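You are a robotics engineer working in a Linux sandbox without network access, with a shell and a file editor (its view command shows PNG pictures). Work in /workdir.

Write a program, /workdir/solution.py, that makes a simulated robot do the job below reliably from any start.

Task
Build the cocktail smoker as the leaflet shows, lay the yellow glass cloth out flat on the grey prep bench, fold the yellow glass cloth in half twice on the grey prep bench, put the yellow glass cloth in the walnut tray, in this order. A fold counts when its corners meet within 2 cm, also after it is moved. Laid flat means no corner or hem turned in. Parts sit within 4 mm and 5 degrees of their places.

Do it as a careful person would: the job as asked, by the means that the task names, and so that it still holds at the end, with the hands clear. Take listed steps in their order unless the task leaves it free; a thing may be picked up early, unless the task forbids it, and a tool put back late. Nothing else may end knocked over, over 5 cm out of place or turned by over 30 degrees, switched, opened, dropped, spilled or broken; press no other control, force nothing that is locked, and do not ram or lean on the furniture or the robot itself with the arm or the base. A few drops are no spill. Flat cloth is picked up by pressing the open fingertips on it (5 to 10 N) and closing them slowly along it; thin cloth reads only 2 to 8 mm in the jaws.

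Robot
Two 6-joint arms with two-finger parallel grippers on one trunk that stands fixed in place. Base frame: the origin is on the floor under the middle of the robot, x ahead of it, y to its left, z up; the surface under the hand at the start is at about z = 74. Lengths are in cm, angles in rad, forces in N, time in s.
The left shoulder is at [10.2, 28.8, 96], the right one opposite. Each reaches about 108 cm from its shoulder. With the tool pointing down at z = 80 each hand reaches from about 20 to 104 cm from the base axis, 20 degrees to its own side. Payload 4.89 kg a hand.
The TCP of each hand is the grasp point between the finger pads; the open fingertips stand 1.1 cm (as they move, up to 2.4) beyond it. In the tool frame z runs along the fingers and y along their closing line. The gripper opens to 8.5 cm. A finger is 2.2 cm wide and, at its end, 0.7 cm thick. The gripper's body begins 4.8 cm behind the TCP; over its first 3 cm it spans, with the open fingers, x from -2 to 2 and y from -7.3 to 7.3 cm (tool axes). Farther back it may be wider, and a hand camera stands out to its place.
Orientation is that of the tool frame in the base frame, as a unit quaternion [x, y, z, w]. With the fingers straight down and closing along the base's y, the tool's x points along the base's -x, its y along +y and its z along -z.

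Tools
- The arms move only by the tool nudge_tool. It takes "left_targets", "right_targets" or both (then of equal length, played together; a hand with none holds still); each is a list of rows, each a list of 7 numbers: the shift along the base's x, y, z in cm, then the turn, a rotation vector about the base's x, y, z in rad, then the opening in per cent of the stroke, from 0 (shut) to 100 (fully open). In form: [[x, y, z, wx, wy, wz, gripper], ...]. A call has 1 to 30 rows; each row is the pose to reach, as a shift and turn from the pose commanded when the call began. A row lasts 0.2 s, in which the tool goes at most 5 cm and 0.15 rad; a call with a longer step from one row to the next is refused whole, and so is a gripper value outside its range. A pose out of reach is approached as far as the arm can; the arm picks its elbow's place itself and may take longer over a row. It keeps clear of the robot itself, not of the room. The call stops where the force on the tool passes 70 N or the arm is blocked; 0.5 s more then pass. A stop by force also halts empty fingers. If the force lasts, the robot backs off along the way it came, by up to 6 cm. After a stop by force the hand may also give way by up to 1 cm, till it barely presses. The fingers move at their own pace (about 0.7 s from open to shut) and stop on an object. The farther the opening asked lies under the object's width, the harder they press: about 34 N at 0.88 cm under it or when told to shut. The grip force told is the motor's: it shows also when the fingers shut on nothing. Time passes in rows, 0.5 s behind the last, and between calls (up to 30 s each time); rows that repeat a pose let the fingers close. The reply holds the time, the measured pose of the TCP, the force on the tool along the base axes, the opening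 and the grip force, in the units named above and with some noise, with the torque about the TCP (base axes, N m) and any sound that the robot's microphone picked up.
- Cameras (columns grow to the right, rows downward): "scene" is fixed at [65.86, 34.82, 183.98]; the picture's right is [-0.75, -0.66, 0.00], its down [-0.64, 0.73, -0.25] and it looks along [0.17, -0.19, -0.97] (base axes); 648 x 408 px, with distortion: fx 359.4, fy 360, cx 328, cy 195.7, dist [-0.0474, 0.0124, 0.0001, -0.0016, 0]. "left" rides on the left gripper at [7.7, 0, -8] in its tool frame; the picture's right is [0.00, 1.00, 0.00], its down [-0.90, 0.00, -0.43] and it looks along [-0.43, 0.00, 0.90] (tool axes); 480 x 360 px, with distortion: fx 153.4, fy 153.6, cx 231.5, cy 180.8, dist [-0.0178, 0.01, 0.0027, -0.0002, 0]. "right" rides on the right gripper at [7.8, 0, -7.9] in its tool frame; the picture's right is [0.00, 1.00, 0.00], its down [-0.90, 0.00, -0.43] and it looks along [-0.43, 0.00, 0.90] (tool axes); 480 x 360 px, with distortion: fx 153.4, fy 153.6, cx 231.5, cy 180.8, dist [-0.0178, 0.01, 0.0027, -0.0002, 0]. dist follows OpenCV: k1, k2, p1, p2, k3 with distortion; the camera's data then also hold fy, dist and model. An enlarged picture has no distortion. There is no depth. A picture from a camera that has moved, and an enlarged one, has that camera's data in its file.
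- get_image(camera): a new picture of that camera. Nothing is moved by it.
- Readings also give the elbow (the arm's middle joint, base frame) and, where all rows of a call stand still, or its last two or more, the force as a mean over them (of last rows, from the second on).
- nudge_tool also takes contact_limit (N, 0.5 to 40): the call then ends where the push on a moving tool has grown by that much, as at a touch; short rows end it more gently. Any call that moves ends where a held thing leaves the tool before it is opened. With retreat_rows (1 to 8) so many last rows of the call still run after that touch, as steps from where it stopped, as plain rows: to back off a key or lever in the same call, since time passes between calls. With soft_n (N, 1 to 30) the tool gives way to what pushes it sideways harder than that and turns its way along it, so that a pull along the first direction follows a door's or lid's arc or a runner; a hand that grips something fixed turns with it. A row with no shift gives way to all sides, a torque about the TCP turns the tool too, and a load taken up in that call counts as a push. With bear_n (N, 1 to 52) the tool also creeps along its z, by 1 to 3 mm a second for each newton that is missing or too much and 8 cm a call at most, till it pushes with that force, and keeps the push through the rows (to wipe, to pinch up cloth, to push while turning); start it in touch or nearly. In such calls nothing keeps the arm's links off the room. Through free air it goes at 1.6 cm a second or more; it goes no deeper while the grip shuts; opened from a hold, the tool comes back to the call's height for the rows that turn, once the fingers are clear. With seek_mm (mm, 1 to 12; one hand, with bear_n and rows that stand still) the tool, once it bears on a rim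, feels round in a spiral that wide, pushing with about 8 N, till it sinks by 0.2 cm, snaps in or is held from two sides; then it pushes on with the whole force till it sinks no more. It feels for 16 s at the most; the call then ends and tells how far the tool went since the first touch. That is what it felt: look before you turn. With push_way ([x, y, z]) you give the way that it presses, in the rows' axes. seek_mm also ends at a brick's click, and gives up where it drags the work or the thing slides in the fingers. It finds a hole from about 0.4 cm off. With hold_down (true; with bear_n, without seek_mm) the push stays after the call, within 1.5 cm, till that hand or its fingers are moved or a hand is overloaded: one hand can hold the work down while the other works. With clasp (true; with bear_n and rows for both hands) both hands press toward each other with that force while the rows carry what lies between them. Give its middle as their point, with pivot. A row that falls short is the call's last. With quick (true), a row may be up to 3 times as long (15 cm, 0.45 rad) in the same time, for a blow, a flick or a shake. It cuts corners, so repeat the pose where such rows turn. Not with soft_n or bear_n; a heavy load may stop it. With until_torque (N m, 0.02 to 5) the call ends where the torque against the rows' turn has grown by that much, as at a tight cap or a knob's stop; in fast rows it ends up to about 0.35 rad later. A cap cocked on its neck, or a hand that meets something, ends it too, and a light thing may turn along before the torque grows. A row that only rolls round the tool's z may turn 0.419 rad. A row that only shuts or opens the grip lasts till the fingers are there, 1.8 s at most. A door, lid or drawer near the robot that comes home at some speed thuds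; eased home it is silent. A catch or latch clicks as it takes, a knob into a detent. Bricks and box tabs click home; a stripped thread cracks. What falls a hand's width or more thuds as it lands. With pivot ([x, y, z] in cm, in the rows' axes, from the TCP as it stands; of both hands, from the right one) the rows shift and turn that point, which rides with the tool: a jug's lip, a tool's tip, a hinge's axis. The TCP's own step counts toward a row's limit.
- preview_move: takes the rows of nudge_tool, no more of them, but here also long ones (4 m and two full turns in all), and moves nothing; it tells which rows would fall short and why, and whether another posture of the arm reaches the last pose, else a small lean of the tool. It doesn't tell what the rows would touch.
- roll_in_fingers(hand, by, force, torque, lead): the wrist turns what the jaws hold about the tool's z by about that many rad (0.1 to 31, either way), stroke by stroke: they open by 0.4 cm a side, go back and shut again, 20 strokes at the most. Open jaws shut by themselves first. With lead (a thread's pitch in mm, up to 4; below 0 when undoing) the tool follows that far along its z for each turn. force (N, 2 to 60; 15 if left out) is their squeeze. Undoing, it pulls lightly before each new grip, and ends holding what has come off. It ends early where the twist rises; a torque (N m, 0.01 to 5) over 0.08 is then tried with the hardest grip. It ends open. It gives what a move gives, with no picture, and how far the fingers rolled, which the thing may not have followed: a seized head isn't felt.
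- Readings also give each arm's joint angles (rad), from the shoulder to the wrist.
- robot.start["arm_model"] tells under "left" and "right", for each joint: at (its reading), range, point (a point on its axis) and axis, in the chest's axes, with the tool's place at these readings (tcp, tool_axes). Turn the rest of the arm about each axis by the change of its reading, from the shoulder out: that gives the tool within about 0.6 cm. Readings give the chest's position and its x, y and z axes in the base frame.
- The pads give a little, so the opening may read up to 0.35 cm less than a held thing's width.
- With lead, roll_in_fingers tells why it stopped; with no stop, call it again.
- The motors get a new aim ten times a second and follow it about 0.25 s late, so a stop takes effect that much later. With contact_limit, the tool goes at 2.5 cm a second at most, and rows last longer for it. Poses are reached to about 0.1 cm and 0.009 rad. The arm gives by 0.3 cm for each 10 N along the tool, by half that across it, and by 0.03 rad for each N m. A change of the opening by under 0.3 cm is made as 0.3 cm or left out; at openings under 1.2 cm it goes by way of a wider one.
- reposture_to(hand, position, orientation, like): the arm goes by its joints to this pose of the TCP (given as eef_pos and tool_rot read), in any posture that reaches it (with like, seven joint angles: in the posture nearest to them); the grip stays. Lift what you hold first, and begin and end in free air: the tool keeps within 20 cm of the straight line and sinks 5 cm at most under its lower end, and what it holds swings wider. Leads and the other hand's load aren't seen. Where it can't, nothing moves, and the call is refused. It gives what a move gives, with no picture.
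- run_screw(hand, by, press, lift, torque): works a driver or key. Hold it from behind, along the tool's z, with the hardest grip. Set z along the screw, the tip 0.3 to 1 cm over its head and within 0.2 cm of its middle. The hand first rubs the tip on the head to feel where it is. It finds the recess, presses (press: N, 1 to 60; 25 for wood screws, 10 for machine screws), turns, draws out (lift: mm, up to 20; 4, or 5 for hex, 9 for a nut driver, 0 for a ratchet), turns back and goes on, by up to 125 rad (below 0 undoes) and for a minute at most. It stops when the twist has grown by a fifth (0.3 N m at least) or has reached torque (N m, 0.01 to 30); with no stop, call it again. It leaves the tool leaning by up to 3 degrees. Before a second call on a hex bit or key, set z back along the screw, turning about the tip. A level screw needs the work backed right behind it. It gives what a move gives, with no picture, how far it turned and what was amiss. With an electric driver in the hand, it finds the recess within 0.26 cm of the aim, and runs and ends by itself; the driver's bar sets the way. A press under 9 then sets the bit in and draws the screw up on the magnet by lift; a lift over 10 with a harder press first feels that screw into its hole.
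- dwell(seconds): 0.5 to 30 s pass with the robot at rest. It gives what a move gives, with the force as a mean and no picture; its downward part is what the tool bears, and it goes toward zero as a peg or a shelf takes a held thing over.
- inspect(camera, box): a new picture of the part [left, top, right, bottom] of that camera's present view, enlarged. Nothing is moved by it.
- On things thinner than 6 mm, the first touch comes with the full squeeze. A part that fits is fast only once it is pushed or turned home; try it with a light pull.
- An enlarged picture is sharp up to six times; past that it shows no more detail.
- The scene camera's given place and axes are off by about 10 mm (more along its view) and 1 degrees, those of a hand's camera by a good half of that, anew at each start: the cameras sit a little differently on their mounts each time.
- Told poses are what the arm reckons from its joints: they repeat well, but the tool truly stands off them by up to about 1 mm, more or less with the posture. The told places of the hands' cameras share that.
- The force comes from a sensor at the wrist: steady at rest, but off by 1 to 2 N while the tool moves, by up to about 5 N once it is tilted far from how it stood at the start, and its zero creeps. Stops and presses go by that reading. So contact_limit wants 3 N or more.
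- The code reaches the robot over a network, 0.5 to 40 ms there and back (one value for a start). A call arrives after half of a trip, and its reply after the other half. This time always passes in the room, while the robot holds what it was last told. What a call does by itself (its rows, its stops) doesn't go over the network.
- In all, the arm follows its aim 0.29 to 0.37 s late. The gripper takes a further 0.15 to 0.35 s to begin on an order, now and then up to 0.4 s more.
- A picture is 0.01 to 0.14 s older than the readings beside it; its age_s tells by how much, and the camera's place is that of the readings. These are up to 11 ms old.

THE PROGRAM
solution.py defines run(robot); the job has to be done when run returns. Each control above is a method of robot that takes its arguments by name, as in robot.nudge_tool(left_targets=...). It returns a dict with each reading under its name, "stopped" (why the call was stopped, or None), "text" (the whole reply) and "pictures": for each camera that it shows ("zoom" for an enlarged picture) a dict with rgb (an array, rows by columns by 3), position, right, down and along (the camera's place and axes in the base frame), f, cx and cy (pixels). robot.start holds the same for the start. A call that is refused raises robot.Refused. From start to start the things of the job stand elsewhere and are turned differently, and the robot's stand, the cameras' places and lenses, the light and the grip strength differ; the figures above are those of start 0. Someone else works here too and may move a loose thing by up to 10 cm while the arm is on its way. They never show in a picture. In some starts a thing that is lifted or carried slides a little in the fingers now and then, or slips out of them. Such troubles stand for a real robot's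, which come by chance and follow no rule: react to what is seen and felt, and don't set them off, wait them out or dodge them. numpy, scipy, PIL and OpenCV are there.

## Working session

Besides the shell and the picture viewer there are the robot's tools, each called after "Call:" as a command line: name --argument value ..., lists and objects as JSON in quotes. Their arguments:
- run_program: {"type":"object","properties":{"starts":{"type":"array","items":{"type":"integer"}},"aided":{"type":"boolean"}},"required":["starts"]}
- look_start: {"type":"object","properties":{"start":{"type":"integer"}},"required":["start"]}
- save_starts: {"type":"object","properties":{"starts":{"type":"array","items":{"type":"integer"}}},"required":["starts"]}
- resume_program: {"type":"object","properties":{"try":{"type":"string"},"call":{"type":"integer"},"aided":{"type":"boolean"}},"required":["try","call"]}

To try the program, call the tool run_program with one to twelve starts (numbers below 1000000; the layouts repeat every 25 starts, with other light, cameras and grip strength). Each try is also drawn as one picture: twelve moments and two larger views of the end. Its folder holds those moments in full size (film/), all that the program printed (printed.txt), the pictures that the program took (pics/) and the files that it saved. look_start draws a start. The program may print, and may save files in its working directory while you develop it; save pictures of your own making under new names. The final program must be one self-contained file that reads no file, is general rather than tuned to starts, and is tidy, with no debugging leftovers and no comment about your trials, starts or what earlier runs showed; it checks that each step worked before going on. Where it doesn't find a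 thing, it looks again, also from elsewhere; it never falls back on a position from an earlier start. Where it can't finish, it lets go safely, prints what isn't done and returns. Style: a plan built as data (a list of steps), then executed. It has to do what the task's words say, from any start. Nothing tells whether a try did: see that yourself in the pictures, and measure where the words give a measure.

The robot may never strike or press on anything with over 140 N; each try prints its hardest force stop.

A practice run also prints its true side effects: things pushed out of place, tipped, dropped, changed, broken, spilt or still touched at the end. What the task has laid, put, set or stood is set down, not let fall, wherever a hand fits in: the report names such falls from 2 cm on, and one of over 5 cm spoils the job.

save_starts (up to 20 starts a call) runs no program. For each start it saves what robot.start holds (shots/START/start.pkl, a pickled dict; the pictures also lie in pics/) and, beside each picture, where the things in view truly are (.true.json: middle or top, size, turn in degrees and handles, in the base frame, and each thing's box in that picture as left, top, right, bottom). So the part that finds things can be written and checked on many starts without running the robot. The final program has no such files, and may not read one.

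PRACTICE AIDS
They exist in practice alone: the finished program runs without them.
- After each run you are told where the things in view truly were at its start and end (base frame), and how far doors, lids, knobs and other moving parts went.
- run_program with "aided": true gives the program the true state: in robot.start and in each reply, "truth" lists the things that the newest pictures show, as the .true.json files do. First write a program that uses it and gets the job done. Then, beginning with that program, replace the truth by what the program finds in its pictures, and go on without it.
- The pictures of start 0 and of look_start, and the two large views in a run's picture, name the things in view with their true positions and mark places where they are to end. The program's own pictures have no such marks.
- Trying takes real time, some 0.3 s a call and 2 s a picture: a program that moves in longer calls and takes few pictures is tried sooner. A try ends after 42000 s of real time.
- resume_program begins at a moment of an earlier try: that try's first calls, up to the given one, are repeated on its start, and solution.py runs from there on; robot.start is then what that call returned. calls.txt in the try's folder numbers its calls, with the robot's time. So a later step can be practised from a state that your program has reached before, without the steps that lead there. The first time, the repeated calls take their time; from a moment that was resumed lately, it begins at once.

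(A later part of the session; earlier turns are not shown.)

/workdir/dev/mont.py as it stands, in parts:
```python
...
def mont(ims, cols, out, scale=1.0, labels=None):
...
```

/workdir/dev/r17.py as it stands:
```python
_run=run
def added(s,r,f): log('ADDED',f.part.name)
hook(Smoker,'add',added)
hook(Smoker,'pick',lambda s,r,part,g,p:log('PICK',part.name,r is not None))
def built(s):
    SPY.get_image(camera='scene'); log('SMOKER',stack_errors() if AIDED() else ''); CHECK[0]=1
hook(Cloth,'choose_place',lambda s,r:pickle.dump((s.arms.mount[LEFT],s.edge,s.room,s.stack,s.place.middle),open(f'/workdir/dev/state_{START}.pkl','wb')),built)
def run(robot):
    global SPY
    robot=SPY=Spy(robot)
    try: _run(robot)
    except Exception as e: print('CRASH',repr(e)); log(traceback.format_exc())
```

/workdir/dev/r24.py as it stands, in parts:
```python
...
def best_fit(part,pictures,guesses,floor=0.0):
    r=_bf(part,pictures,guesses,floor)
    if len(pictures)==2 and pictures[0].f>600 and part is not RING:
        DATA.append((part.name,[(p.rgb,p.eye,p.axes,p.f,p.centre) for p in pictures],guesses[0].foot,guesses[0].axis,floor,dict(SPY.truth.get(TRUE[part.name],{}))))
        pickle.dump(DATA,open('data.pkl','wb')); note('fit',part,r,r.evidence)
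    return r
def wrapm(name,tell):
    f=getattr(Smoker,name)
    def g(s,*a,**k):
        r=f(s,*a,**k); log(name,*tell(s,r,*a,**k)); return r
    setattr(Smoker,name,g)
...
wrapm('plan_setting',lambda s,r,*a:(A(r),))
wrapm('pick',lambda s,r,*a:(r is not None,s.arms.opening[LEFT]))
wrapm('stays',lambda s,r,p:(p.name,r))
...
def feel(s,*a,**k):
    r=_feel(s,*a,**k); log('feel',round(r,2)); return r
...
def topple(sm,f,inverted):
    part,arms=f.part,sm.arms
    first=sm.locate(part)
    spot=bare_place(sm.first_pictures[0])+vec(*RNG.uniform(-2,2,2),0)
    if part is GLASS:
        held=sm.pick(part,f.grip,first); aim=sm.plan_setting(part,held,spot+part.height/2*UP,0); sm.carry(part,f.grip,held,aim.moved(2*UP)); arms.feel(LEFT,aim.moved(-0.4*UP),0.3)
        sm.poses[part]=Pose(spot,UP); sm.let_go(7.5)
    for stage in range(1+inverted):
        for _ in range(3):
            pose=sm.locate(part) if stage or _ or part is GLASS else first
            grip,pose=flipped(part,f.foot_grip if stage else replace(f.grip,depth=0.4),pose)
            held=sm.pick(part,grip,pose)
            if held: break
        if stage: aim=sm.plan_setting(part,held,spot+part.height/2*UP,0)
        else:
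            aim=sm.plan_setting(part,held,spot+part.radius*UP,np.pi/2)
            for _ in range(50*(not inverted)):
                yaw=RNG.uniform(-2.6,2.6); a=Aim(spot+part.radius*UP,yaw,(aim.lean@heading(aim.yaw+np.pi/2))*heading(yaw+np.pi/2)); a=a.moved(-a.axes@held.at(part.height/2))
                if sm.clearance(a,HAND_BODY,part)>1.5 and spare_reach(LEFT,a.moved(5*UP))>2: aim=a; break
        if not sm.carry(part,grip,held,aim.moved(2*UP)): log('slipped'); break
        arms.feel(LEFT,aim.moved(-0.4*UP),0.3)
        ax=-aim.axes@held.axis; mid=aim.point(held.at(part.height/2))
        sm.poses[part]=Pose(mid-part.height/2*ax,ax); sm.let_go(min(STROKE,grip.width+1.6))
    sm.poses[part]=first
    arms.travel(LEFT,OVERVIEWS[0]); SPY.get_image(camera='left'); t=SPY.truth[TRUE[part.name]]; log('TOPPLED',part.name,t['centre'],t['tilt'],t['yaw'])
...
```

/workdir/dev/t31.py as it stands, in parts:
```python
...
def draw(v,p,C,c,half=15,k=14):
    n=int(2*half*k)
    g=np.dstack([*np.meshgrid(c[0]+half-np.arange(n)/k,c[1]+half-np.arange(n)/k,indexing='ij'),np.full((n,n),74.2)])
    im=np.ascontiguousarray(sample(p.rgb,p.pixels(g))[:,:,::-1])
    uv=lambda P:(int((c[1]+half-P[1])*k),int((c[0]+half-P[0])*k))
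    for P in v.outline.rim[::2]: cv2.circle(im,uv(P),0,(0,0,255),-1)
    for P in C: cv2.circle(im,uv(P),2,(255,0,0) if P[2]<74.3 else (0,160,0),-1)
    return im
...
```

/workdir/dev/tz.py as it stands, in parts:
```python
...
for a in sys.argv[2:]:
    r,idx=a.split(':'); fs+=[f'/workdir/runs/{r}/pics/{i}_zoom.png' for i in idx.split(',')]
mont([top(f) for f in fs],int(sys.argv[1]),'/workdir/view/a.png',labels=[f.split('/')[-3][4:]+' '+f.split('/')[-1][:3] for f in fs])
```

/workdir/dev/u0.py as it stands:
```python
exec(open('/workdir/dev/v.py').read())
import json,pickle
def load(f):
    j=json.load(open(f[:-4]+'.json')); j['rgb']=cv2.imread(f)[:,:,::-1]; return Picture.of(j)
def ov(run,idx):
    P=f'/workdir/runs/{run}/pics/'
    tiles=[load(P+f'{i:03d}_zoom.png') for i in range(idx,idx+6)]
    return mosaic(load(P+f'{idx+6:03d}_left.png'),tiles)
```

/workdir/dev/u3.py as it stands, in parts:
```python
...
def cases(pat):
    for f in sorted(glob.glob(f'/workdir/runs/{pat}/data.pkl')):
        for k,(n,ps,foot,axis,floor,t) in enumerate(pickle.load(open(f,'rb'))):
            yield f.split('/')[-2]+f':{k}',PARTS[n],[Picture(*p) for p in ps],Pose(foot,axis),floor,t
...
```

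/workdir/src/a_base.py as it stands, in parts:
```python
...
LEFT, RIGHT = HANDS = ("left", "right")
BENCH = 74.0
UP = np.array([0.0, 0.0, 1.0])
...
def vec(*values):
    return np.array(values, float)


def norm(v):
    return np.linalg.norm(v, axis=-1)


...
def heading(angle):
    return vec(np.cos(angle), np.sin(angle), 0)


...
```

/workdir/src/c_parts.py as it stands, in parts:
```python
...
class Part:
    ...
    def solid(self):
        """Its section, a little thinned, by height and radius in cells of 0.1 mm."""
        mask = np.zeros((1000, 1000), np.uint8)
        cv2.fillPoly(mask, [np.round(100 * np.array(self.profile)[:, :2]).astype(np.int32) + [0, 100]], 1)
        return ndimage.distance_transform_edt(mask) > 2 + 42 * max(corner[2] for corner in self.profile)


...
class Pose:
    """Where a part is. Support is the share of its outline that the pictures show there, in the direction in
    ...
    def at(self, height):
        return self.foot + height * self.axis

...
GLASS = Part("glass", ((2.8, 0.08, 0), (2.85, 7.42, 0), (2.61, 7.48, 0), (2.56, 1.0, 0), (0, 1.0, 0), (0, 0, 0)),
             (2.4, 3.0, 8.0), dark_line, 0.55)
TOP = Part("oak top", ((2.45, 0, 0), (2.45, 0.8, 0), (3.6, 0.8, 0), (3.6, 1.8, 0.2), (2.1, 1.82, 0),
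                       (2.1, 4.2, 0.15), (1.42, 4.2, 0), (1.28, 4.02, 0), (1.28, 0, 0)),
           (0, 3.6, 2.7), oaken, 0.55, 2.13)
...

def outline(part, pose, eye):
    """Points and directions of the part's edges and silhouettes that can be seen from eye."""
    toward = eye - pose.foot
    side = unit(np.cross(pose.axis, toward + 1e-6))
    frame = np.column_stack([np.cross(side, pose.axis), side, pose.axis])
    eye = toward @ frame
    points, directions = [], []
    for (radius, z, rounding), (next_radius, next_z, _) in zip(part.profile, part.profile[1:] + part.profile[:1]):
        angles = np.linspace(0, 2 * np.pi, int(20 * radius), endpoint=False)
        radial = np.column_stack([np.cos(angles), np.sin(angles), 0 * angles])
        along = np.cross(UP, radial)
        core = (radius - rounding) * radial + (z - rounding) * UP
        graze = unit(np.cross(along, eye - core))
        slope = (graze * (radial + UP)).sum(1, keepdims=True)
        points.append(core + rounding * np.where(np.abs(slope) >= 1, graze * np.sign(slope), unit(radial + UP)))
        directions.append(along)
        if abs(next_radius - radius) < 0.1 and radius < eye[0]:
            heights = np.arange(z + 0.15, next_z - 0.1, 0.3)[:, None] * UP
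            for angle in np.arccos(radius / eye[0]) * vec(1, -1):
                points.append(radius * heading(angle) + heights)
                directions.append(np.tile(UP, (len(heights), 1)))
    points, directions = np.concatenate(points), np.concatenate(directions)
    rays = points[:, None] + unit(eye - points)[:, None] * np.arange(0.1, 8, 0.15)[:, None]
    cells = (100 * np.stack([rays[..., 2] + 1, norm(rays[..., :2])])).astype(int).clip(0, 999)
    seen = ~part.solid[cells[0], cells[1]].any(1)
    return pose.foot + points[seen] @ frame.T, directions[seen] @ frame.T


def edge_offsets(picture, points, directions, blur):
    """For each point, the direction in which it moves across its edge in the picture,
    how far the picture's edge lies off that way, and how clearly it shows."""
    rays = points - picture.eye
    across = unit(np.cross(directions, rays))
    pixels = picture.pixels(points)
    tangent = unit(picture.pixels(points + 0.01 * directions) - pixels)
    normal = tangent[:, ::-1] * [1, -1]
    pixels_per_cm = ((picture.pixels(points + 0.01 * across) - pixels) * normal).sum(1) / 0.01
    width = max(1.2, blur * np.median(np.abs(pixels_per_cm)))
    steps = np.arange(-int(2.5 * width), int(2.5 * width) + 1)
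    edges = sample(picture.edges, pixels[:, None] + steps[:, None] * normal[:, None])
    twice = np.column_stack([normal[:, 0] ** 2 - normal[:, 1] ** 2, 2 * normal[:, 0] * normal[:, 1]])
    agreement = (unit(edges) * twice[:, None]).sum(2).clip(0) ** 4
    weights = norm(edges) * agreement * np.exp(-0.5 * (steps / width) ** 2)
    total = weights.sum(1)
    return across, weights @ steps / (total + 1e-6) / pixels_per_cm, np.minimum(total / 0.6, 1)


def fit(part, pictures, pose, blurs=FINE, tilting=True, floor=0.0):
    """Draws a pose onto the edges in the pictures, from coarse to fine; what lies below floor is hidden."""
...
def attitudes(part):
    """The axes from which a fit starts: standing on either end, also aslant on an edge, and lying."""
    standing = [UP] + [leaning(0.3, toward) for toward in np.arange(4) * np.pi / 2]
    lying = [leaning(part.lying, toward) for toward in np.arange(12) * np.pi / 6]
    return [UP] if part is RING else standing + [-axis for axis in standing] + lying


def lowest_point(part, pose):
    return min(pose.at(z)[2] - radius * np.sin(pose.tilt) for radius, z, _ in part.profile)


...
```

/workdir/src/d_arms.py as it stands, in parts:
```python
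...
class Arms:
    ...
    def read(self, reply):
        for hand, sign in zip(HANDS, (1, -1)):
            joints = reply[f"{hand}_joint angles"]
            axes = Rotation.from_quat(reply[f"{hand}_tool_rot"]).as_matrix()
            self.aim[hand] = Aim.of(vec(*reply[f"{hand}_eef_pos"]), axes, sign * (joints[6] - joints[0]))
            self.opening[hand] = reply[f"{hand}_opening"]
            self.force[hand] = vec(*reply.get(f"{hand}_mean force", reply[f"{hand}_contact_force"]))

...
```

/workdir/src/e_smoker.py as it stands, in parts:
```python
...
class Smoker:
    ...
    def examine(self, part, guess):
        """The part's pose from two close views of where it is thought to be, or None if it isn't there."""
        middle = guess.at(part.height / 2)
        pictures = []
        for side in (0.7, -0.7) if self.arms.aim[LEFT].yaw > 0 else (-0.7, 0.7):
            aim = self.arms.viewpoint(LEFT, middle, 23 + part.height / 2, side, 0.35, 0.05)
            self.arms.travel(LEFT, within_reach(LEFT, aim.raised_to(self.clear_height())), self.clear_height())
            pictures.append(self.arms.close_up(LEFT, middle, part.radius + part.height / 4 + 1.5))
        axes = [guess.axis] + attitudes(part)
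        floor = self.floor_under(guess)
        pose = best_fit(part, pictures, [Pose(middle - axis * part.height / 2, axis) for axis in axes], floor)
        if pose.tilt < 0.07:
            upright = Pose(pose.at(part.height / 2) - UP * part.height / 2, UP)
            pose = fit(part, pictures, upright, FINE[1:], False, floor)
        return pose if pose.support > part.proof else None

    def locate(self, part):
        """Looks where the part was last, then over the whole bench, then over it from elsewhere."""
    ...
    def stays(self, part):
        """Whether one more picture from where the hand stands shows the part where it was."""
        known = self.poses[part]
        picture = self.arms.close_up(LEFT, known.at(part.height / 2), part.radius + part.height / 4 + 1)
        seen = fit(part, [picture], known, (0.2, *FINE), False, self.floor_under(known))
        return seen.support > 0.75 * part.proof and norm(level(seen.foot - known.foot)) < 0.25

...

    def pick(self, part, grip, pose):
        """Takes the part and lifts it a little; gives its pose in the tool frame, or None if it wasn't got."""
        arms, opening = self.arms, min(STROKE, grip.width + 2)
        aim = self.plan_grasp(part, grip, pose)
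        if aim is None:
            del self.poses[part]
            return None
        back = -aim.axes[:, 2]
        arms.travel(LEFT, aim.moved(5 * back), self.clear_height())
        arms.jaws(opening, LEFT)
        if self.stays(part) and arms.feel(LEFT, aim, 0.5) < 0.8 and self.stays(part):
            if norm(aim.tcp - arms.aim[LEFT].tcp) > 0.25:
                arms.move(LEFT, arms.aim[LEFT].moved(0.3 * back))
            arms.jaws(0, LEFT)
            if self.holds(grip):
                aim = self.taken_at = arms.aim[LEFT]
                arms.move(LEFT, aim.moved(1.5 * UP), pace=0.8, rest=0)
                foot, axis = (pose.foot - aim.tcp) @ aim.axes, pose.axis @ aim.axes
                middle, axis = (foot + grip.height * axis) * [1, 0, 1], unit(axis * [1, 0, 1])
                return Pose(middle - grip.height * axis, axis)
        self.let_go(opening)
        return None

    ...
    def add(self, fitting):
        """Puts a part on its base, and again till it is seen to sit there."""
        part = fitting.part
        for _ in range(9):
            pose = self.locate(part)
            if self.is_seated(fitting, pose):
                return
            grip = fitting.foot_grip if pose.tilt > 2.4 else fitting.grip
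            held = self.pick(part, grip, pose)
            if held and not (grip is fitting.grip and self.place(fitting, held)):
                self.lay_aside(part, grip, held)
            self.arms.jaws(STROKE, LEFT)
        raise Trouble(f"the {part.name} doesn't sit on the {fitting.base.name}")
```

```bash
cd /workdir; for s in 6 8 9; do echo == $s; cut -c1-110 runs/077_start$s/log.txt | grep -B12 "FAILED" | grep -v " fit " | head -30; done; cat > dev/u5.py <<'E'
exec(open('/workdir/dev/u3.py').read().rsplit("if __name__",1)[0])
ims=[];L=[]
for name,part,pics,g,floor,t in cases('077*'):
    if name in sys.argv[1:]:
        m=g.at(part.height/2)
        pose=best_fit(part,pics,[Pose(m-a*part.height/2,a) for a in [g.axis]+attitudes(part)],floor)
        f=fit(part,pics,Pose(pose.at(part.height),-pose.axis))
        print(name,pose,f,t)
        ims+=[p.rgb[:,:,::-1] for p in pics]+[draw(part,pose,p,True) for p in pics]; L+=[name]*4
mont(ims,4,'/workdir/view/a.png',0.9,L)
E
python3 dev/u3.py '077_start[45]' | grep "glass.*/89"
```

```text
== 6
[ 112 #30] plan_grasp (array([72.5, 56.8, 80.1]), 0.0, -0.62)
[ 118 #32] stays glass True
[ 120 #33] feel 0.06
[ 120 #33] stays glass False
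[ 124 #36] pick False 8.53
[ 131 #38] plan_grasp (array([72.5, 56.8, 80.1]), 0.0, -0.62)
[ 137 #40] stays glass True
[ 140 #41] feel 0.04
[ 140 #41] stays glass False
[ 144 #44] pick False 8.53
[ 144 #44] TOPPLE FAILED AttributeError("'NoneType' object has no attribute 'axis'")
== 8
[  68 #10] plan_grasp (array([95.1, 54.2, 79.7]), 0.0, 0.0)
[  73 #12] stays glass False
[  77 #15] pick False 8.53
[  77 #15] TOPPLE FAILED AttributeError("'NoneType' object has no attribute 'axis'")
== 9
[ 118 #30] plan_grasp (array([72.9, 56.3, 80.2]), 0.0, -0.62)
[ 124 #32] stays glass True
[ 127 #33] feel 0.11
[ 127 #33] stays glass False
[ 131 #36] pick False 8.53
[ 138 #38] plan_grasp (array([72.9, 56.3, 80.2]), 0.0, -0.62)
[ 144 #40] stays glass True
[ 147 #41] feel 0.05
[ 147 #41] stays glass False
[ 151 #44] pick False 8.53
[ 151 #44] TOPPLE FAILED AttributeError("'NoneType' object has no attribute 'axis'")
--
[ 284 #97] plan_grasp (array([85.5, 40.4, 77.3]), -1.6, -0.59)
[ 293 #99] stays lid False
[ 296 #102] pick False 8.53
[ 304 #104] plan_grasp (array([85.6, 40.4, 77.3]), -1.63, -0.59)
[ 313 #106] stays lid False
[ 317 #109] pick False 8.53
[ 325 #111] plan_grasp (array([85.6, 40.4, 77.2]), -1.62, -0.6)
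[ 333 #113] stays lid False
[ 337 #116] pick False 8.53
[ 337 #116] TOPPLE FAILED AttributeError("'NoneType' object has no attribute 'axis'")
077_start4:5 glass BAD tilt 100/89 s0.03 e-176 w0.03 err 24.14
077_start4:6 glass OK  tilt 88/89 s0.56 e29 w0.56 err 0.21
077_start5:2 glass BAD tilt 115/89 s0.10 e-139 w0.10 err 22.98
077_start5:3 glass OK  tilt 85/89 s0.65 e68 w0.65 err 0.23
077_start5:4 glass OK  tilt 85/89 s0.67 e75 w0.67 err 0.41
077_start5:5 glass OK  tilt 85/89 s0.67 e77 w0.67 err 0.29
077_start5:6 glass OK  tilt 85/89 s0.67 e73 w0.66 err 0.26
077_start5:7 glass OK  tilt 95/89 s0.71 e92 w0.70 err 0.31
077_start5:8 glass OK  tilt 95/89 s0.69 e85 w0.69 err 0.24
077_start5:9 glass OK  tilt 95/89 s0.68 e81 w0.68 err 0.29
077_start5:10 glass OK  tilt 95/89 s0.70 e86 w0.70 err 0.28
077_start5:11 glass OK  tilt 95/89 s0.67 e72 w0.66 err 0.24
```

```bash
cd /workdir; python3 dev/u5.py 077_start4:6 077_start5:3 077_start5:7 | cut -c1-600
```

```text
077_start4:6 Pose(foot=array([77.35, 52.99, 76.77]), axis=array([-0.79,  0.62,  0.04]), support=np.float64(0.5588792010873572), evidence=np.float64(28.85080853280504)) Pose(foot=array([71.49, 57.65, 76.93]), axis=array([ 0.78, -0.63, -0.02]), support=np.float64(0.6033494493643115), evidence=np.float64(36.792403973694874)) {'name': 'small rocks glass', 'centre': [74.6, 55.2, 76.9], 'size': [5.8, 5.7, 7.5], 'yaw': -128.0, 'tilt': 89, 'foot_top_z': [72.9, 80.8]}
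077_start5:3 Pose(foot=array([72.25, 68.36, 76.38]), axis=array([ 0.43, -0.9 ,  0.09]), support=np.float64(0.6543299629350289), evidence=np.float64(68.21384361728276)) Pose(foot=array([75.5 , 61.6 , 77.07]), axis=array([-0.44,  0.89, -0.09]), support=np.float64(0.6770340811630209), evidence=np.float64(76.47872306242502)) {'name': 'small rocks glass', 'centre': [73.8, 65.1, 76.9], 'size': [5.8, 5.7, 7.5], 'yaw': -153.0, 'tilt': 89, 'foot_top_z': [72.9, 80.8]}
077_start5:7 Pose(foot=array([75.5 , 61.56, 77.01]), axis=array([-0.43,  0.9 , -0.09]), support=np.float64(0.7055026789957156), evidence=np.float64(92.06520019008059)) Pose(foot=array([72.27, 68.32, 76.33]), axis=array([ 0.43, -0.9 ,  0.09]), support=np.float64(0.6560569863426041), evidence=np.float64(69.60141590880144)) {'name': 'small rocks glass', 'centre': [73.8, 65.1, 76.9], 'size': [5.8, 5.7, 7.5], 'yaw': -153.0, 'tilt': 89, 'foot_top_z': [72.9, 80.8]}
```

View /workdir/view/a.png

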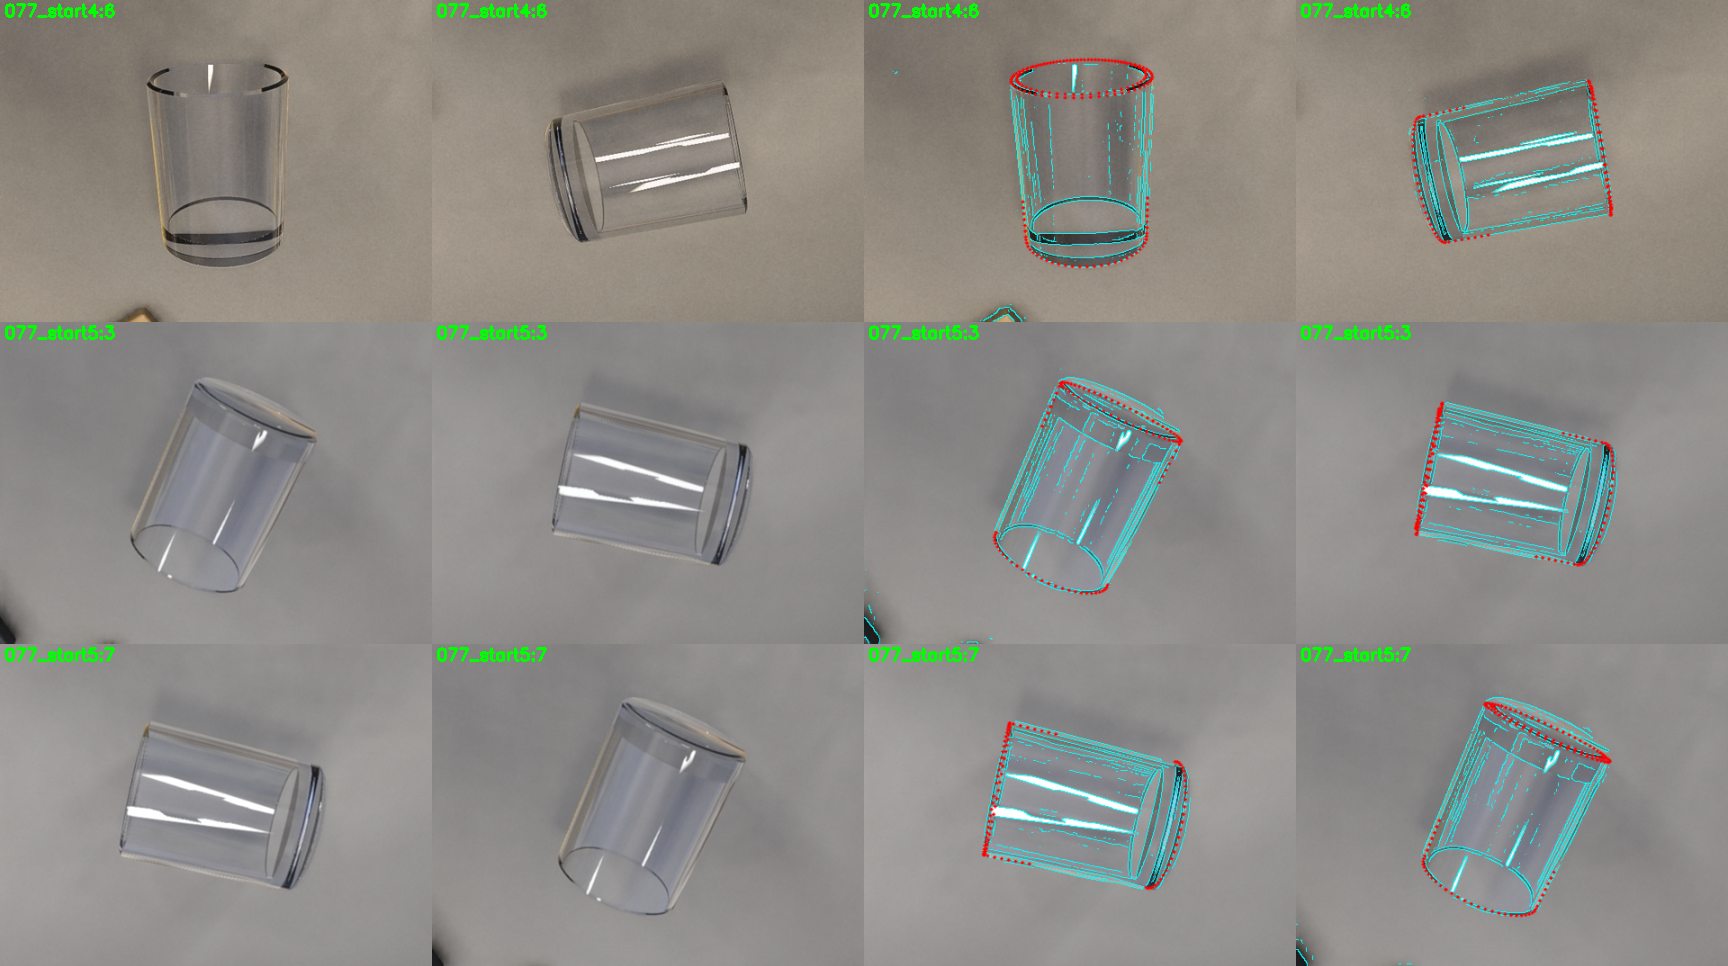

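```bash
cd /workdir; cat > dev/u6.py <<'E'
exec(open('/workdir/dev/u3.py').read().rsplit("if __name__",1)[0])
src=open('/workdir/src/c_parts.py').read()
o=src[src.index('def outline'):src.index('def edge_offsets')]
o1=o.replace("points.append(radius * heading(angle) + heights)","points.append(np.interp(heights[:, 2:], (z, next_z), (radius, next_radius)) * heading(angle) + heights)")
o2=o1.replace("seen = ~part.solid[cells[0], cells[1]].any(1)","seen = ~part.solid[cells[0], cells[1]].any(1) | (part.name == 'glass')")
o3=o.replace("seen = ~part.solid[cells[0], cells[1]].any(1)","seen = ~part.solid[cells[0], cells[1]].any(1) | (part.name == 'glass') & (np.abs(points[:, 2] - 1.0) < 0.3)")
o4=o1.replace("seen = ~part.solid[cells[0], cells[1]].any(1)","seen = ~part.solid[cells[0], cells[1]].any(1) | (part.name == 'glass') & (np.abs(points[:, 2] - 1.0) < 0.3)")
C=[c for c in cases('07[67]*') if c[1] is GLASS and norm(c[3].at(3.7)-c[5]['centre'])<3]
C=[c for i,c in enumerate(C) if c[5]['tilt']>30 and i%2==0 or c[0]=='077_start4:6' or i%4==0]
for tag,code in(('old',o),('sil',o1),('clear',o2),('floor',o3),('sil+floor',o4)):
    exec(code); print(tag)
    for name,part,pics,g,floor,t in C:
        m=g.at(part.height/2)
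        pose=best_fit(part,pics,[Pose(m-a*part.height/2,a) for a in [g.axis]+attitudes(part)],floor)
        f=fit(part,pics,Pose(pose.at(part.height),-pose.axis))
        print(f"  {name:14s} t{np.degrees(pose.tilt):.0f}/{t['tilt']} {pose.axis[:2]} s{pose.support:.2f}/{f.support:.2f} e{pose.evidence:.0f}/{f.evidence:.0f} err {pose.at(part.height/2)-t['centre']}")
E
timeout 570 python3 dev/u6.py
```

```text
old
  076_start0:0   t0/0 [-0. -0.] s0.85/0.83 e231/129 err [-0.06 -0.02 -0.11]
  076_start0:4   t0/0 [ 0. -0.] s0.89/0.87 e256/143 err [-0.13  0.01 -0.04]
  076_start2:0   t14/14 [ 0.24 -0.02] s0.83/0.72 e210/91 err [ 0.11 -0.06  0.09]
  077_start4:0   t0/0 [-0. -0.] s0.79/0.73 e190/90 err [-0.05  0.01 -0.08]
  077_start4:6   t88/89 [-0.79  0.62] s0.56/0.60 e29/37 err [-0.19  0.1   0.02]
  077_start5:3   t85/89 [ 0.43 -0.9 ] s0.65/0.68 e68/76 err [ 0.06 -0.11 -0.2 ]
  077_start5:5   t85/89 [ 0.43 -0.9 ] s0.67/0.69 e77/83 err [ 0.08 -0.13 -0.25]
  077_start5:7   t95/89 [-0.43  0.9 ] s0.71/0.66 e92/70 err [ 0.07 -0.19 -0.24]
  077_start5:9   t95/89 [-0.44  0.89] s0.68/0.64 e81/64 err [ 0.08 -0.17 -0.21]
  077_start5:11  t95/89 [-0.44  0.89] s0.67/0.66 e72/73 err [ 0.05 -0.18 -0.15]
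  077_start6:3   t0/0 [-0.01 -0.  ] s0.83/0.80 e222/115 err [ 0.04 -0.13 -0.11]
  077_start7:2   t15/16 [0.04 0.26] s0.82/0.81 e205/117 err [-0.04  0.03  0.07]
  077_start8:3   t0/0 [ 0. -0.] s0.91/0.85 e268/134 err [-0.11  0.09  0.02]
  077_start9:3   t0/0 [-0.  0.] s0.80/0.73 e197/88 err [ 0.01  0.11 -0.06]
sil
  076_start0:0   t0/0 [-0. -0.] s0.85/0.84 e279/176 err [-0.07 -0.02 -0.1 ]
  076_start0:4   t0/0 [0. 0.] s0.88/0.87 e304/192 err [-0.14  0.01 -0.04]
  076_start2:0   t14/14 [ 0.24 -0.02] s0.84/0.77 e263/146 err [ 0.1  -0.06  0.11]
  077_start4:0   t0/0 [ 0. -0.] s0.77/0.71 e217/111 err [-0.05  0.   -0.07]
  077_start4:6   t91/89 [ 0.78 -0.62] s0.67/0.62 e83/77 err [-0.19  0.11 -0.06]
  077_start5:3   t85/89 [ 0.42 -0.9 ] s0.68/0.70 e107/117 err [ 0.05 -0.14 -0.22]
  077_start5:5   t85/89 [ 0.43 -0.9 ] s0.70/0.71 e114/120 err [ 0.08 -0.15 -0.32]
  077_start5:7   t85/89 [ 0.43 -0.9 ] s0.69/0.70 e108/118 err [ 0.09 -0.17 -0.37]
  077_start5:9   t95/89 [-0.44  0.9 ] s0.72/0.70 e126/114 err [ 0.09 -0.18 -0.26]
  077_start5:11  t95/89 [-0.43  0.9 ] s0.71/0.69 e120/110 err [ 0.08 -0.19 -0.22]
  077_start6:3   t0/0 [-0. -0.] s0.83/0.78 e268/141 err [ 0.03 -0.13 -0.1 ]
  077_start7:2   t15/16 [0.04 0.26] s0.77/0.76 e217/133 err [-0.04  0.03  0.07]
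  077_start8:3   t0/0 [ 0. -0.] s0.90/0.87 e324/190 err [-0.1   0.09  0.01]
  077_start9:3   t0/0 [-0.    0.01] s0.77/0.71 e224/105 err [ 0.    0.1  -0.05]
clear
  076_start0:0   t0/0 [-0. -0.] s0.69/0.52 e201/20 err [-0.07 -0.02 -0.09]
  076_start0:4   t0/0 [-0.  0.] s0.73/0.56 e238/68 err [-0.13  0.01 -0.02]
  076_start2:0   t14/14 [ 0.24 -0.03] s0.68/0.52 e190/17 err [ 0.09 -0.05  0.11]
  077_start4:0   t0/0 [-0. -0.] s0.64/0.48 e150/-17 err [-0.05  0.01 -0.06]
  077_start4:6   t90/89 [-0.79  0.62] s0.57/0.40 e70/-110 err [-0.16  0.06 -0.01]
  077_start5:3   t90/89 [ 0.45 -0.89] s0.60/0.49 e105/-15 err [-0.06 -0.09 -0.  ]
  077_start5:5   t90/89 [ 0.45 -0.89] s0.61/0.47 e113/-29 err [-0.05 -0.1  -0.04]
  077_start5:7   t90/89 [ 0.45 -0.89] s0.60/0.46 e107/-40 err [-0.04 -0.1  -0.08]
  077_start5:9   t90/89 [ 0.45 -0.89] s0.60/0.48 e104/-21 err [-0.04 -0.1  -0.06]
  077_start5:11  t90/89 [ 0.45 -0.89] s0.59/0.47 e91/-37 err [-0.08 -0.08  0.01]
  077_start6:3   t0/0 [-0.01 -0.  ] s0.67/0.47 e184/-30 err [ 0.03 -0.13 -0.09]
  077_start7:2   t15/16 [0.03 0.25] s0.62/0.50 e125/4 err [0.   0.07 0.  ]
  077_start8:3   t0/0 [-0. -0.] s0.76/0.58 e270/80 err [-0.1   0.09  0.03]
  077_start9:3   t0/0 [-0.  0.] s0.63/0.46 e136/-45 err [ 0.01  0.11 -0.05]
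floor
  076_start0:0   t0/0 [-0. -0.] s0.76/0.66 e204/92 err [-0.06 -0.02 -0.1 ]
  076_start0:4   t0/0 [ 0. -0.] s0.76/0.63 e202/79 err [-0.14  0.01 -0.04]
  076_start2:0   t14/14 [ 0.24 -0.03] s0.70/0.52 e158/13 err [ 0.1  -0.05  0.08]
  077_start4:0   t0/0 [ 0. -0.] s0.68/0.60 e140/58 err [-0.05  0.01 -0.08]
  077_start4:6   t91/89 [-0.79  0.62] s0.53/0.38 e17/-70 err [-0.12  0.07 -0.08]
  077_start5:3   t92/89 [ 0.45 -0.89] s0.52/0.43 e12/-44 err [-0.03  0.   -0.2 ]
  077_start5:5   t90/89 [ 0.45 -0.89] s0.56/0.43 e35/-45 err [-0.05 -0.08 -0.08]
  077_start5:7   t91/89 [ 0.45 -0.89] s0.57/0.42 e40/-49 err [-0.05 -0.08 -0.12]
  077_start5:9   t92/89 [ 0.45 -0.89] s0.54/0.43 e24/-44 err [-0.01 -0.02 -0.24]
  077_start5:11  t92/89 [ 0.45 -0.89] s0.55/0.44 e27/-40 err [-0.06 -0.   -0.14]
  077_start6:3   t0/0 [-0. -0.] s0.74/0.60 e185/56 err [ 0.04 -0.13 -0.1 ]
  077_start7:2   t16/16 [0.04 0.26] s0.70/0.59 e158/50 err [-0.04  0.02  0.08]
  077_start8:3   t0/0 [ 0. -0.] s0.77/0.58 e205/47 err [-0.11  0.09  0.02]
  077_start9:3   t0/0 [-0.  0.] s0.69/0.59 e145/50 err [ 0.01  0.11 -0.06]
sil+floor
  076_start0:0   t0/0 [-0. -0.] s0.77/0.66 e249/118 err [-0.07 -0.02 -0.09]
  076_start0:4   t0/0 [0. 0.] s0.78/0.63 e255/92 err [-0.14  0.01 -0.04]
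  076_start2:0   t14/14 [ 0.24 -0.03] s0.73/0.55 e212/36 err [ 0.09 -0.05  0.11]
  077_start4:0   t0/0 [ 0. -0.] s0.68/0.61 e169/80 err [-0.06  0.01 -0.07]
  077_start4:6   t91/89 [-0.78  0.62] s0.62/0.38 e100/-85 err [-0.13  0.06 -0.06]
  077_start5:3   t92/89 [ 0.45 -0.89] s0.65/0.45 e105/-41 err [-0.04  0.   -0.2 ]
  077_start5:5   t92/89 [ 0.45 -0.89] s0.62/0.44 e83/-47 err [-0.03 -0.01 -0.21]
  077_start5:7   t92/89 [ 0.45 -0.89] s0.64/0.43 e101/-57 err [-0.03 -0.02 -0.27]
  077_start5:9   t92/89 [ 0.45 -0.89] s0.63/0.44 e92/-44 err [-0.02 -0.01 -0.28]
  077_start5:11  t92/89 [ 0.45 -0.89] s0.66/0.45 e115/-42 err [-0.07 -0.01 -0.13]
  077_start6:3   t0/0 [-0. -0.] s0.75/0.61 e234/81 err [ 0.03 -0.13 -0.1 ]
  077_start7:2   t16/16 [0.04 0.26] s0.68/0.59 e162/66 err [-0.05  0.02  0.08]
  077_start8:3   t0/0 [ 0. -0.] s0.79/0.62 e269/84 err [-0.1   0.09  0.01]
  077_start9:3   t0/0 [-0.    0.01] s0.69/0.60 e171/71 err [ 0.    0.1  -0.06]
```

```bash
cd /workdir; python3 - <<'E'
def sub(f,a,b,n=1):
    s=open(f).read(); assert s.count(a)>=1,(f,a); open(f,'w').write(s.replace(a,b,n))
C,E='src/c_parts.py','src/e_smoker.py'
sub(C,'''            heights = np.arange(z + 0.15, next_z - 0.1, 0.3)[:, None] * UP
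''','''            heights = np.arange(z + 0.15, next_z - 0.1, 0.3)[:, None]
            radii = radius + (next_radius - radius) * (heights - z) / (next_z - z)
''')
sub(C,'points.append(radius * heading(angle) + heights)','points.append(radii * heading(angle) + heights * UP)')
sub(C,'seen = ~part.solid[cells[0], cells[1]].any(1)','seen = ~part.solid[cells[0], cells[1]].any(1) | (part is GLASS)')
sub(C,'that can be seen from eye."""','that can be seen from eye, also through glass."""')
E
cat > dev/u6.py <<'E'
exec(open('/workdir/dev/u3.py').read().rsplit("if __name__",1)[0])
C=[c for c in cases('07[67]*') if c[1] is GLASS and norm(c[3].at(3.7)-c[5]['centre'])<3]
C=[c for i,c in enumerate(C) if c[0] in('077_start4:6','077_start5:3','077_start5:9') or i%5==0 and c[5]['tilt']<30]
PS=[]
for name,part,pics,g,floor,t in C:
    m=g.at(part.height/2); PS.append(best_fit(part,pics,[Pose(m-a*part.height/2,a) for a in [g.axis]+attitudes(part)],floor))
G0=GLASS
def ev(prof):
    global GLASS
    GLASS=replace(G0,profile=prof)
    r=[(fit(GLASS,c[2],p,floor=c[4]).support,fit(GLASS,c[2],Pose(p.at(7.48),-p.axis)).support) for c,p in zip(C,PS)]
    print(prof[0],prof[3],np.array(r).T[0],np.array(r).T[1])
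for z in(0.8,0.9,1.0,1.1,1.2,1.3):
    for r in(2.46,2.56):
        ev(((2.8,0.08,0),(2.85,7.42,0),(2.61,7.48,0),(r,z,0),(0,z,0),(0,0,0)))
for r,z in((2.7,0.0),(2.8,0.0),(2.7,0.1),(2.75,0.2),(2.8,0.3)):
    ev(((r,z,0),(2.85,7.42,0),(2.61,7.48,0),(2.56,1.0,0),(0,1.0,0),(0,0,0)))
GLASS=G0
P='/workdir/runs/074_start1020/pics/'; pics=[load(P+f'{i}_zoom.png') for i in('075','077')]
for m in(vec(65.7,37,76.8),vec(65.7,39.6,76),vec(65.7,37,79.1),vec(65.7,37,72.6)):
    print(best_fit(GLASS,pics,[Pose(m-a*3.74,a) for a in attitudes(GLASS)]))
print([(c[0],c[5]['tilt']) for c in C])
E
timeout 570 python3 dev/u6.py
```

```text
(2.8, 0.08, 0) (2.46, 0.8, 0) [0.64 0.65 0.74 0.65 0.55 0.57 0.58 0.65 0.6  0.7  0.61] [0.52 0.5  0.59 0.49 0.4  0.49 0.48 0.48 0.45 0.57 0.47]
(2.8, 0.08, 0) (2.56, 0.8, 0) [0.68 0.66 0.74 0.66 0.53 0.55 0.54 0.66 0.62 0.74 0.62] [0.5  0.47 0.58 0.48 0.39 0.48 0.48 0.46 0.42 0.57 0.45]
(2.8, 0.08, 0) (2.46, 0.9, 0) [0.65 0.64 0.72 0.66 0.55 0.59 0.59 0.65 0.6  0.72 0.61] [0.51 0.5  0.58 0.48 0.4  0.49 0.48 0.47 0.44 0.58 0.47]
(2.8, 0.08, 0) (2.56, 0.9, 0) [0.68 0.66 0.72 0.66 0.54 0.56 0.58 0.66 0.62 0.75 0.62] [0.51 0.48 0.58 0.48 0.4  0.48 0.48 0.46 0.42 0.57 0.46]
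(2.8, 0.08, 0) (2.46, 1.0, 0) [0.66 0.65 0.7  0.66 0.58 0.61 0.61 0.65 0.61 0.73 0.61] [0.49 0.5  0.58 0.47 0.4  0.49 0.48 0.47 0.43 0.57 0.46]
(2.8, 0.08, 0) (2.56, 1.0, 0) [0.69 0.65 0.68 0.67 0.57 0.6  0.6  0.66 0.62 0.76 0.62] [0.52 0.49 0.58 0.49 0.4  0.49 0.48 0.47 0.43 0.58 0.47]
(2.8, 0.08, 0) (2.46, 1.1, 0) [0.67 0.65 0.67 0.66 0.5  0.55 0.55 0.66 0.62 0.74 0.62] [0.5  0.48 0.58 0.47 0.4  0.49 0.48 0.46 0.42 0.55 0.45]
(2.8, 0.08, 0) (2.56, 1.1, 0) [0.69 0.64 0.66 0.67 0.51 0.53 0.52 0.66 0.62 0.75 0.62] [0.52 0.5  0.57 0.49 0.4  0.49 0.48 0.48 0.44 0.57 0.47]
(2.8, 0.08, 0) (2.46, 1.2, 0) [0.68 0.65 0.67 0.67 0.44 0.52 0.53 0.66 0.63 0.76 0.62] [0.51 0.48 0.57 0.48 0.41 0.49 0.48 0.46 0.42 0.54 0.45]
(2.8, 0.08, 0) (2.56, 1.2, 0) [0.67 0.63 0.67 0.66 0.42 0.52 0.51 0.66 0.62 0.75 0.62] [0.5  0.5  0.57 0.48 0.41 0.49 0.48 0.48 0.45 0.57 0.47]
(2.8, 0.08, 0) (2.46, 1.3, 0) [0.68 0.65 0.68 0.67 0.43 0.51 0.5  0.67 0.63 0.76 0.62] [0.51 0.49 0.57 0.49 0.4  0.49 0.48 0.46 0.42 0.54 0.46]
(2.8, 0.08, 0) (2.56, 1.3, 0) [0.66 0.64 0.67 0.65 0.43 0.5  0.5  0.66 0.61 0.75 0.61] [0.49 0.49 0.57 0.48 0.41 0.49 0.48 0.48 0.45 0.55 0.46]
(2.7, 0.0, 0) (2.56, 1.0, 0) [0.64 0.62 0.68 0.61 0.41 0.47 0.45 0.62 0.59 0.64 0.58] [0.46 0.46 0.52 0.45 0.3  0.34 0.37 0.4  0.42 0.57 0.4 ]
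(2.8, 0.0, 0) (2.56, 1.0, 0) [0.69 0.65 0.65 0.67 0.54 0.59 0.6  0.66 0.62 0.75 0.62] [0.5  0.5  0.57 0.49 0.39 0.48 0.48 0.47 0.44 0.57 0.46]
(2.7, 0.1, 0) (2.56, 1.0, 0) [0.64 0.62 0.68 0.61 0.45 0.5  0.49 0.61 0.59 0.6  0.59] [0.45 0.43 0.53 0.45 0.31 0.35 0.38 0.4  0.43 0.57 0.4 ]
(2.75, 0.2, 0) (2.56, 1.0, 0) [0.66 0.64 0.71 0.63 0.45 0.46 0.44 0.64 0.61 0.69 0.59] [0.44 0.45 0.51 0.43 0.31 0.39 0.4  0.43 0.42 0.55 0.41]
(2.8, 0.3, 0) (2.56, 1.0, 0) [0.69 0.65 0.71 0.67 0.54 0.6  0.6  0.67 0.63 0.76 0.62] [0.5  0.45 0.57 0.47 0.36 0.47 0.45 0.45 0.41 0.56 0.44]
Pose(foot=array([65.54, 37.72, 75.35]), axis=array([-0.19,  0.09,  0.98]), support=np.float64(0.261746719544466), evidence=np.float64(-236.34725421188975))
Pose(foot=array([65.45, 37.83, 75.75]), axis=array([-0.1 ,  0.18,  0.98]), support=np.float64(0.27437189713070376), evidence=np.float64(-215.2492101373086))
Pose(foot=array([63.52, 38.74, 85.97]), axis=array([ 0.08, -0.32, -0.94]), support=np.float64(0.2619141610687903), evidence=np.float64(-223.80068859533714))
Pose(foot=array([67.47, 38.06, 68.82]), axis=array([-0.3 , -0.11,  0.95]), support=np.float64(0.3944835932702833), evidence=np.float64(-111.42532550658082))
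[('076_start0:0', 0), ('076_start1:0', 0), ('076_start3:0', 20), ('077_start4:4', 0), ('077_start4:6', 89), ('077_start5:3', 89), ('077_start5:9', 89), ('077_start6:1', 0), ('077_start7:0', 0), ('077_start8:3', 0), ('077_start9:4', 0)]
```

```bash
cd /workdir; python3 - <<'E'
def sub(f,a,b,n=1):
    s=open(f).read(); assert s.count(a)>=1,(f,a); open(f,'w').write(s.replace(a,b,n))
C,E='src/c_parts.py','src/e_smoker.py'
sub(C,'dark_line, 0.55)','dark_line, 0.45)')
sub(E,'return pose if pose.support > part.proof else None','return pose if pose.support > part.proof and lowest_point(part, pose) > BENCH - 0.6 else None')
sub(E,'seen.support > 0.75 * part.proof','seen.support > 0.65 * part.proof')
sub(E,'''    def pick(self, part, grip, pose):
        """Takes the part and lifts it a little; gives its pose in the tool frame, or None if it wasn't got."""''','''    def pick(self, part, grip, pose, sure):
        """Takes the part and lifts it a little; gives its pose in the tool frame, or None if it wasn't got.
        Unless its place is sure, pictures on the way have to show it there."""''')
sub(E,'if self.stays(part) and arms.feel(LEFT, aim, 0.5) < 0.8 and self.stays(part):','if (sure or self.stays(part)) and arms.feel(LEFT, aim, 0.5) < 0.8 and (sure or self.stays(part)):')
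sub(E,'''        part = fitting.part
        for _ in range(9):
            pose = self.locate(part)
''','''        part, pose = fitting.part, None
        for _ in range(9):
            last, pose = pose, self.locate(part)
''')
sub(E,'held = self.pick(part, grip, pose)','held = self.pick(part, grip, pose, sure=last is not None and norm(pose.foot - last.foot) < 0.4)')
D='dev/r24.py'
sub(D,'sm.pick(part,f.grip,first)','sm.pick(part,f.grip,first,False)')
sub(D,'held=sm.pick(part,grip,pose)','held=sm.pick(part,grip,pose,_>0)')
sub(D,'f.foot_grip if stage else','replace(f.foot_grip,depth=0.3) if stage or part is TOP else')
sub(D,"wrapm('pick',lambda s,r,*a:","wrapm('pick',lambda s,r,*a,**k:")
sub('dev/r17.py','lambda s,r,part,g,p:','lambda s,r,part,g,p,**k:')
E
echo '{"topple":{"10":"ll--","11":"li--","13":"ll--","14":"li--","15":"il--","18":"l-li"}}' > dev/par.json; dev/b.sh dev/r24.py
```

```text
(no output)
```

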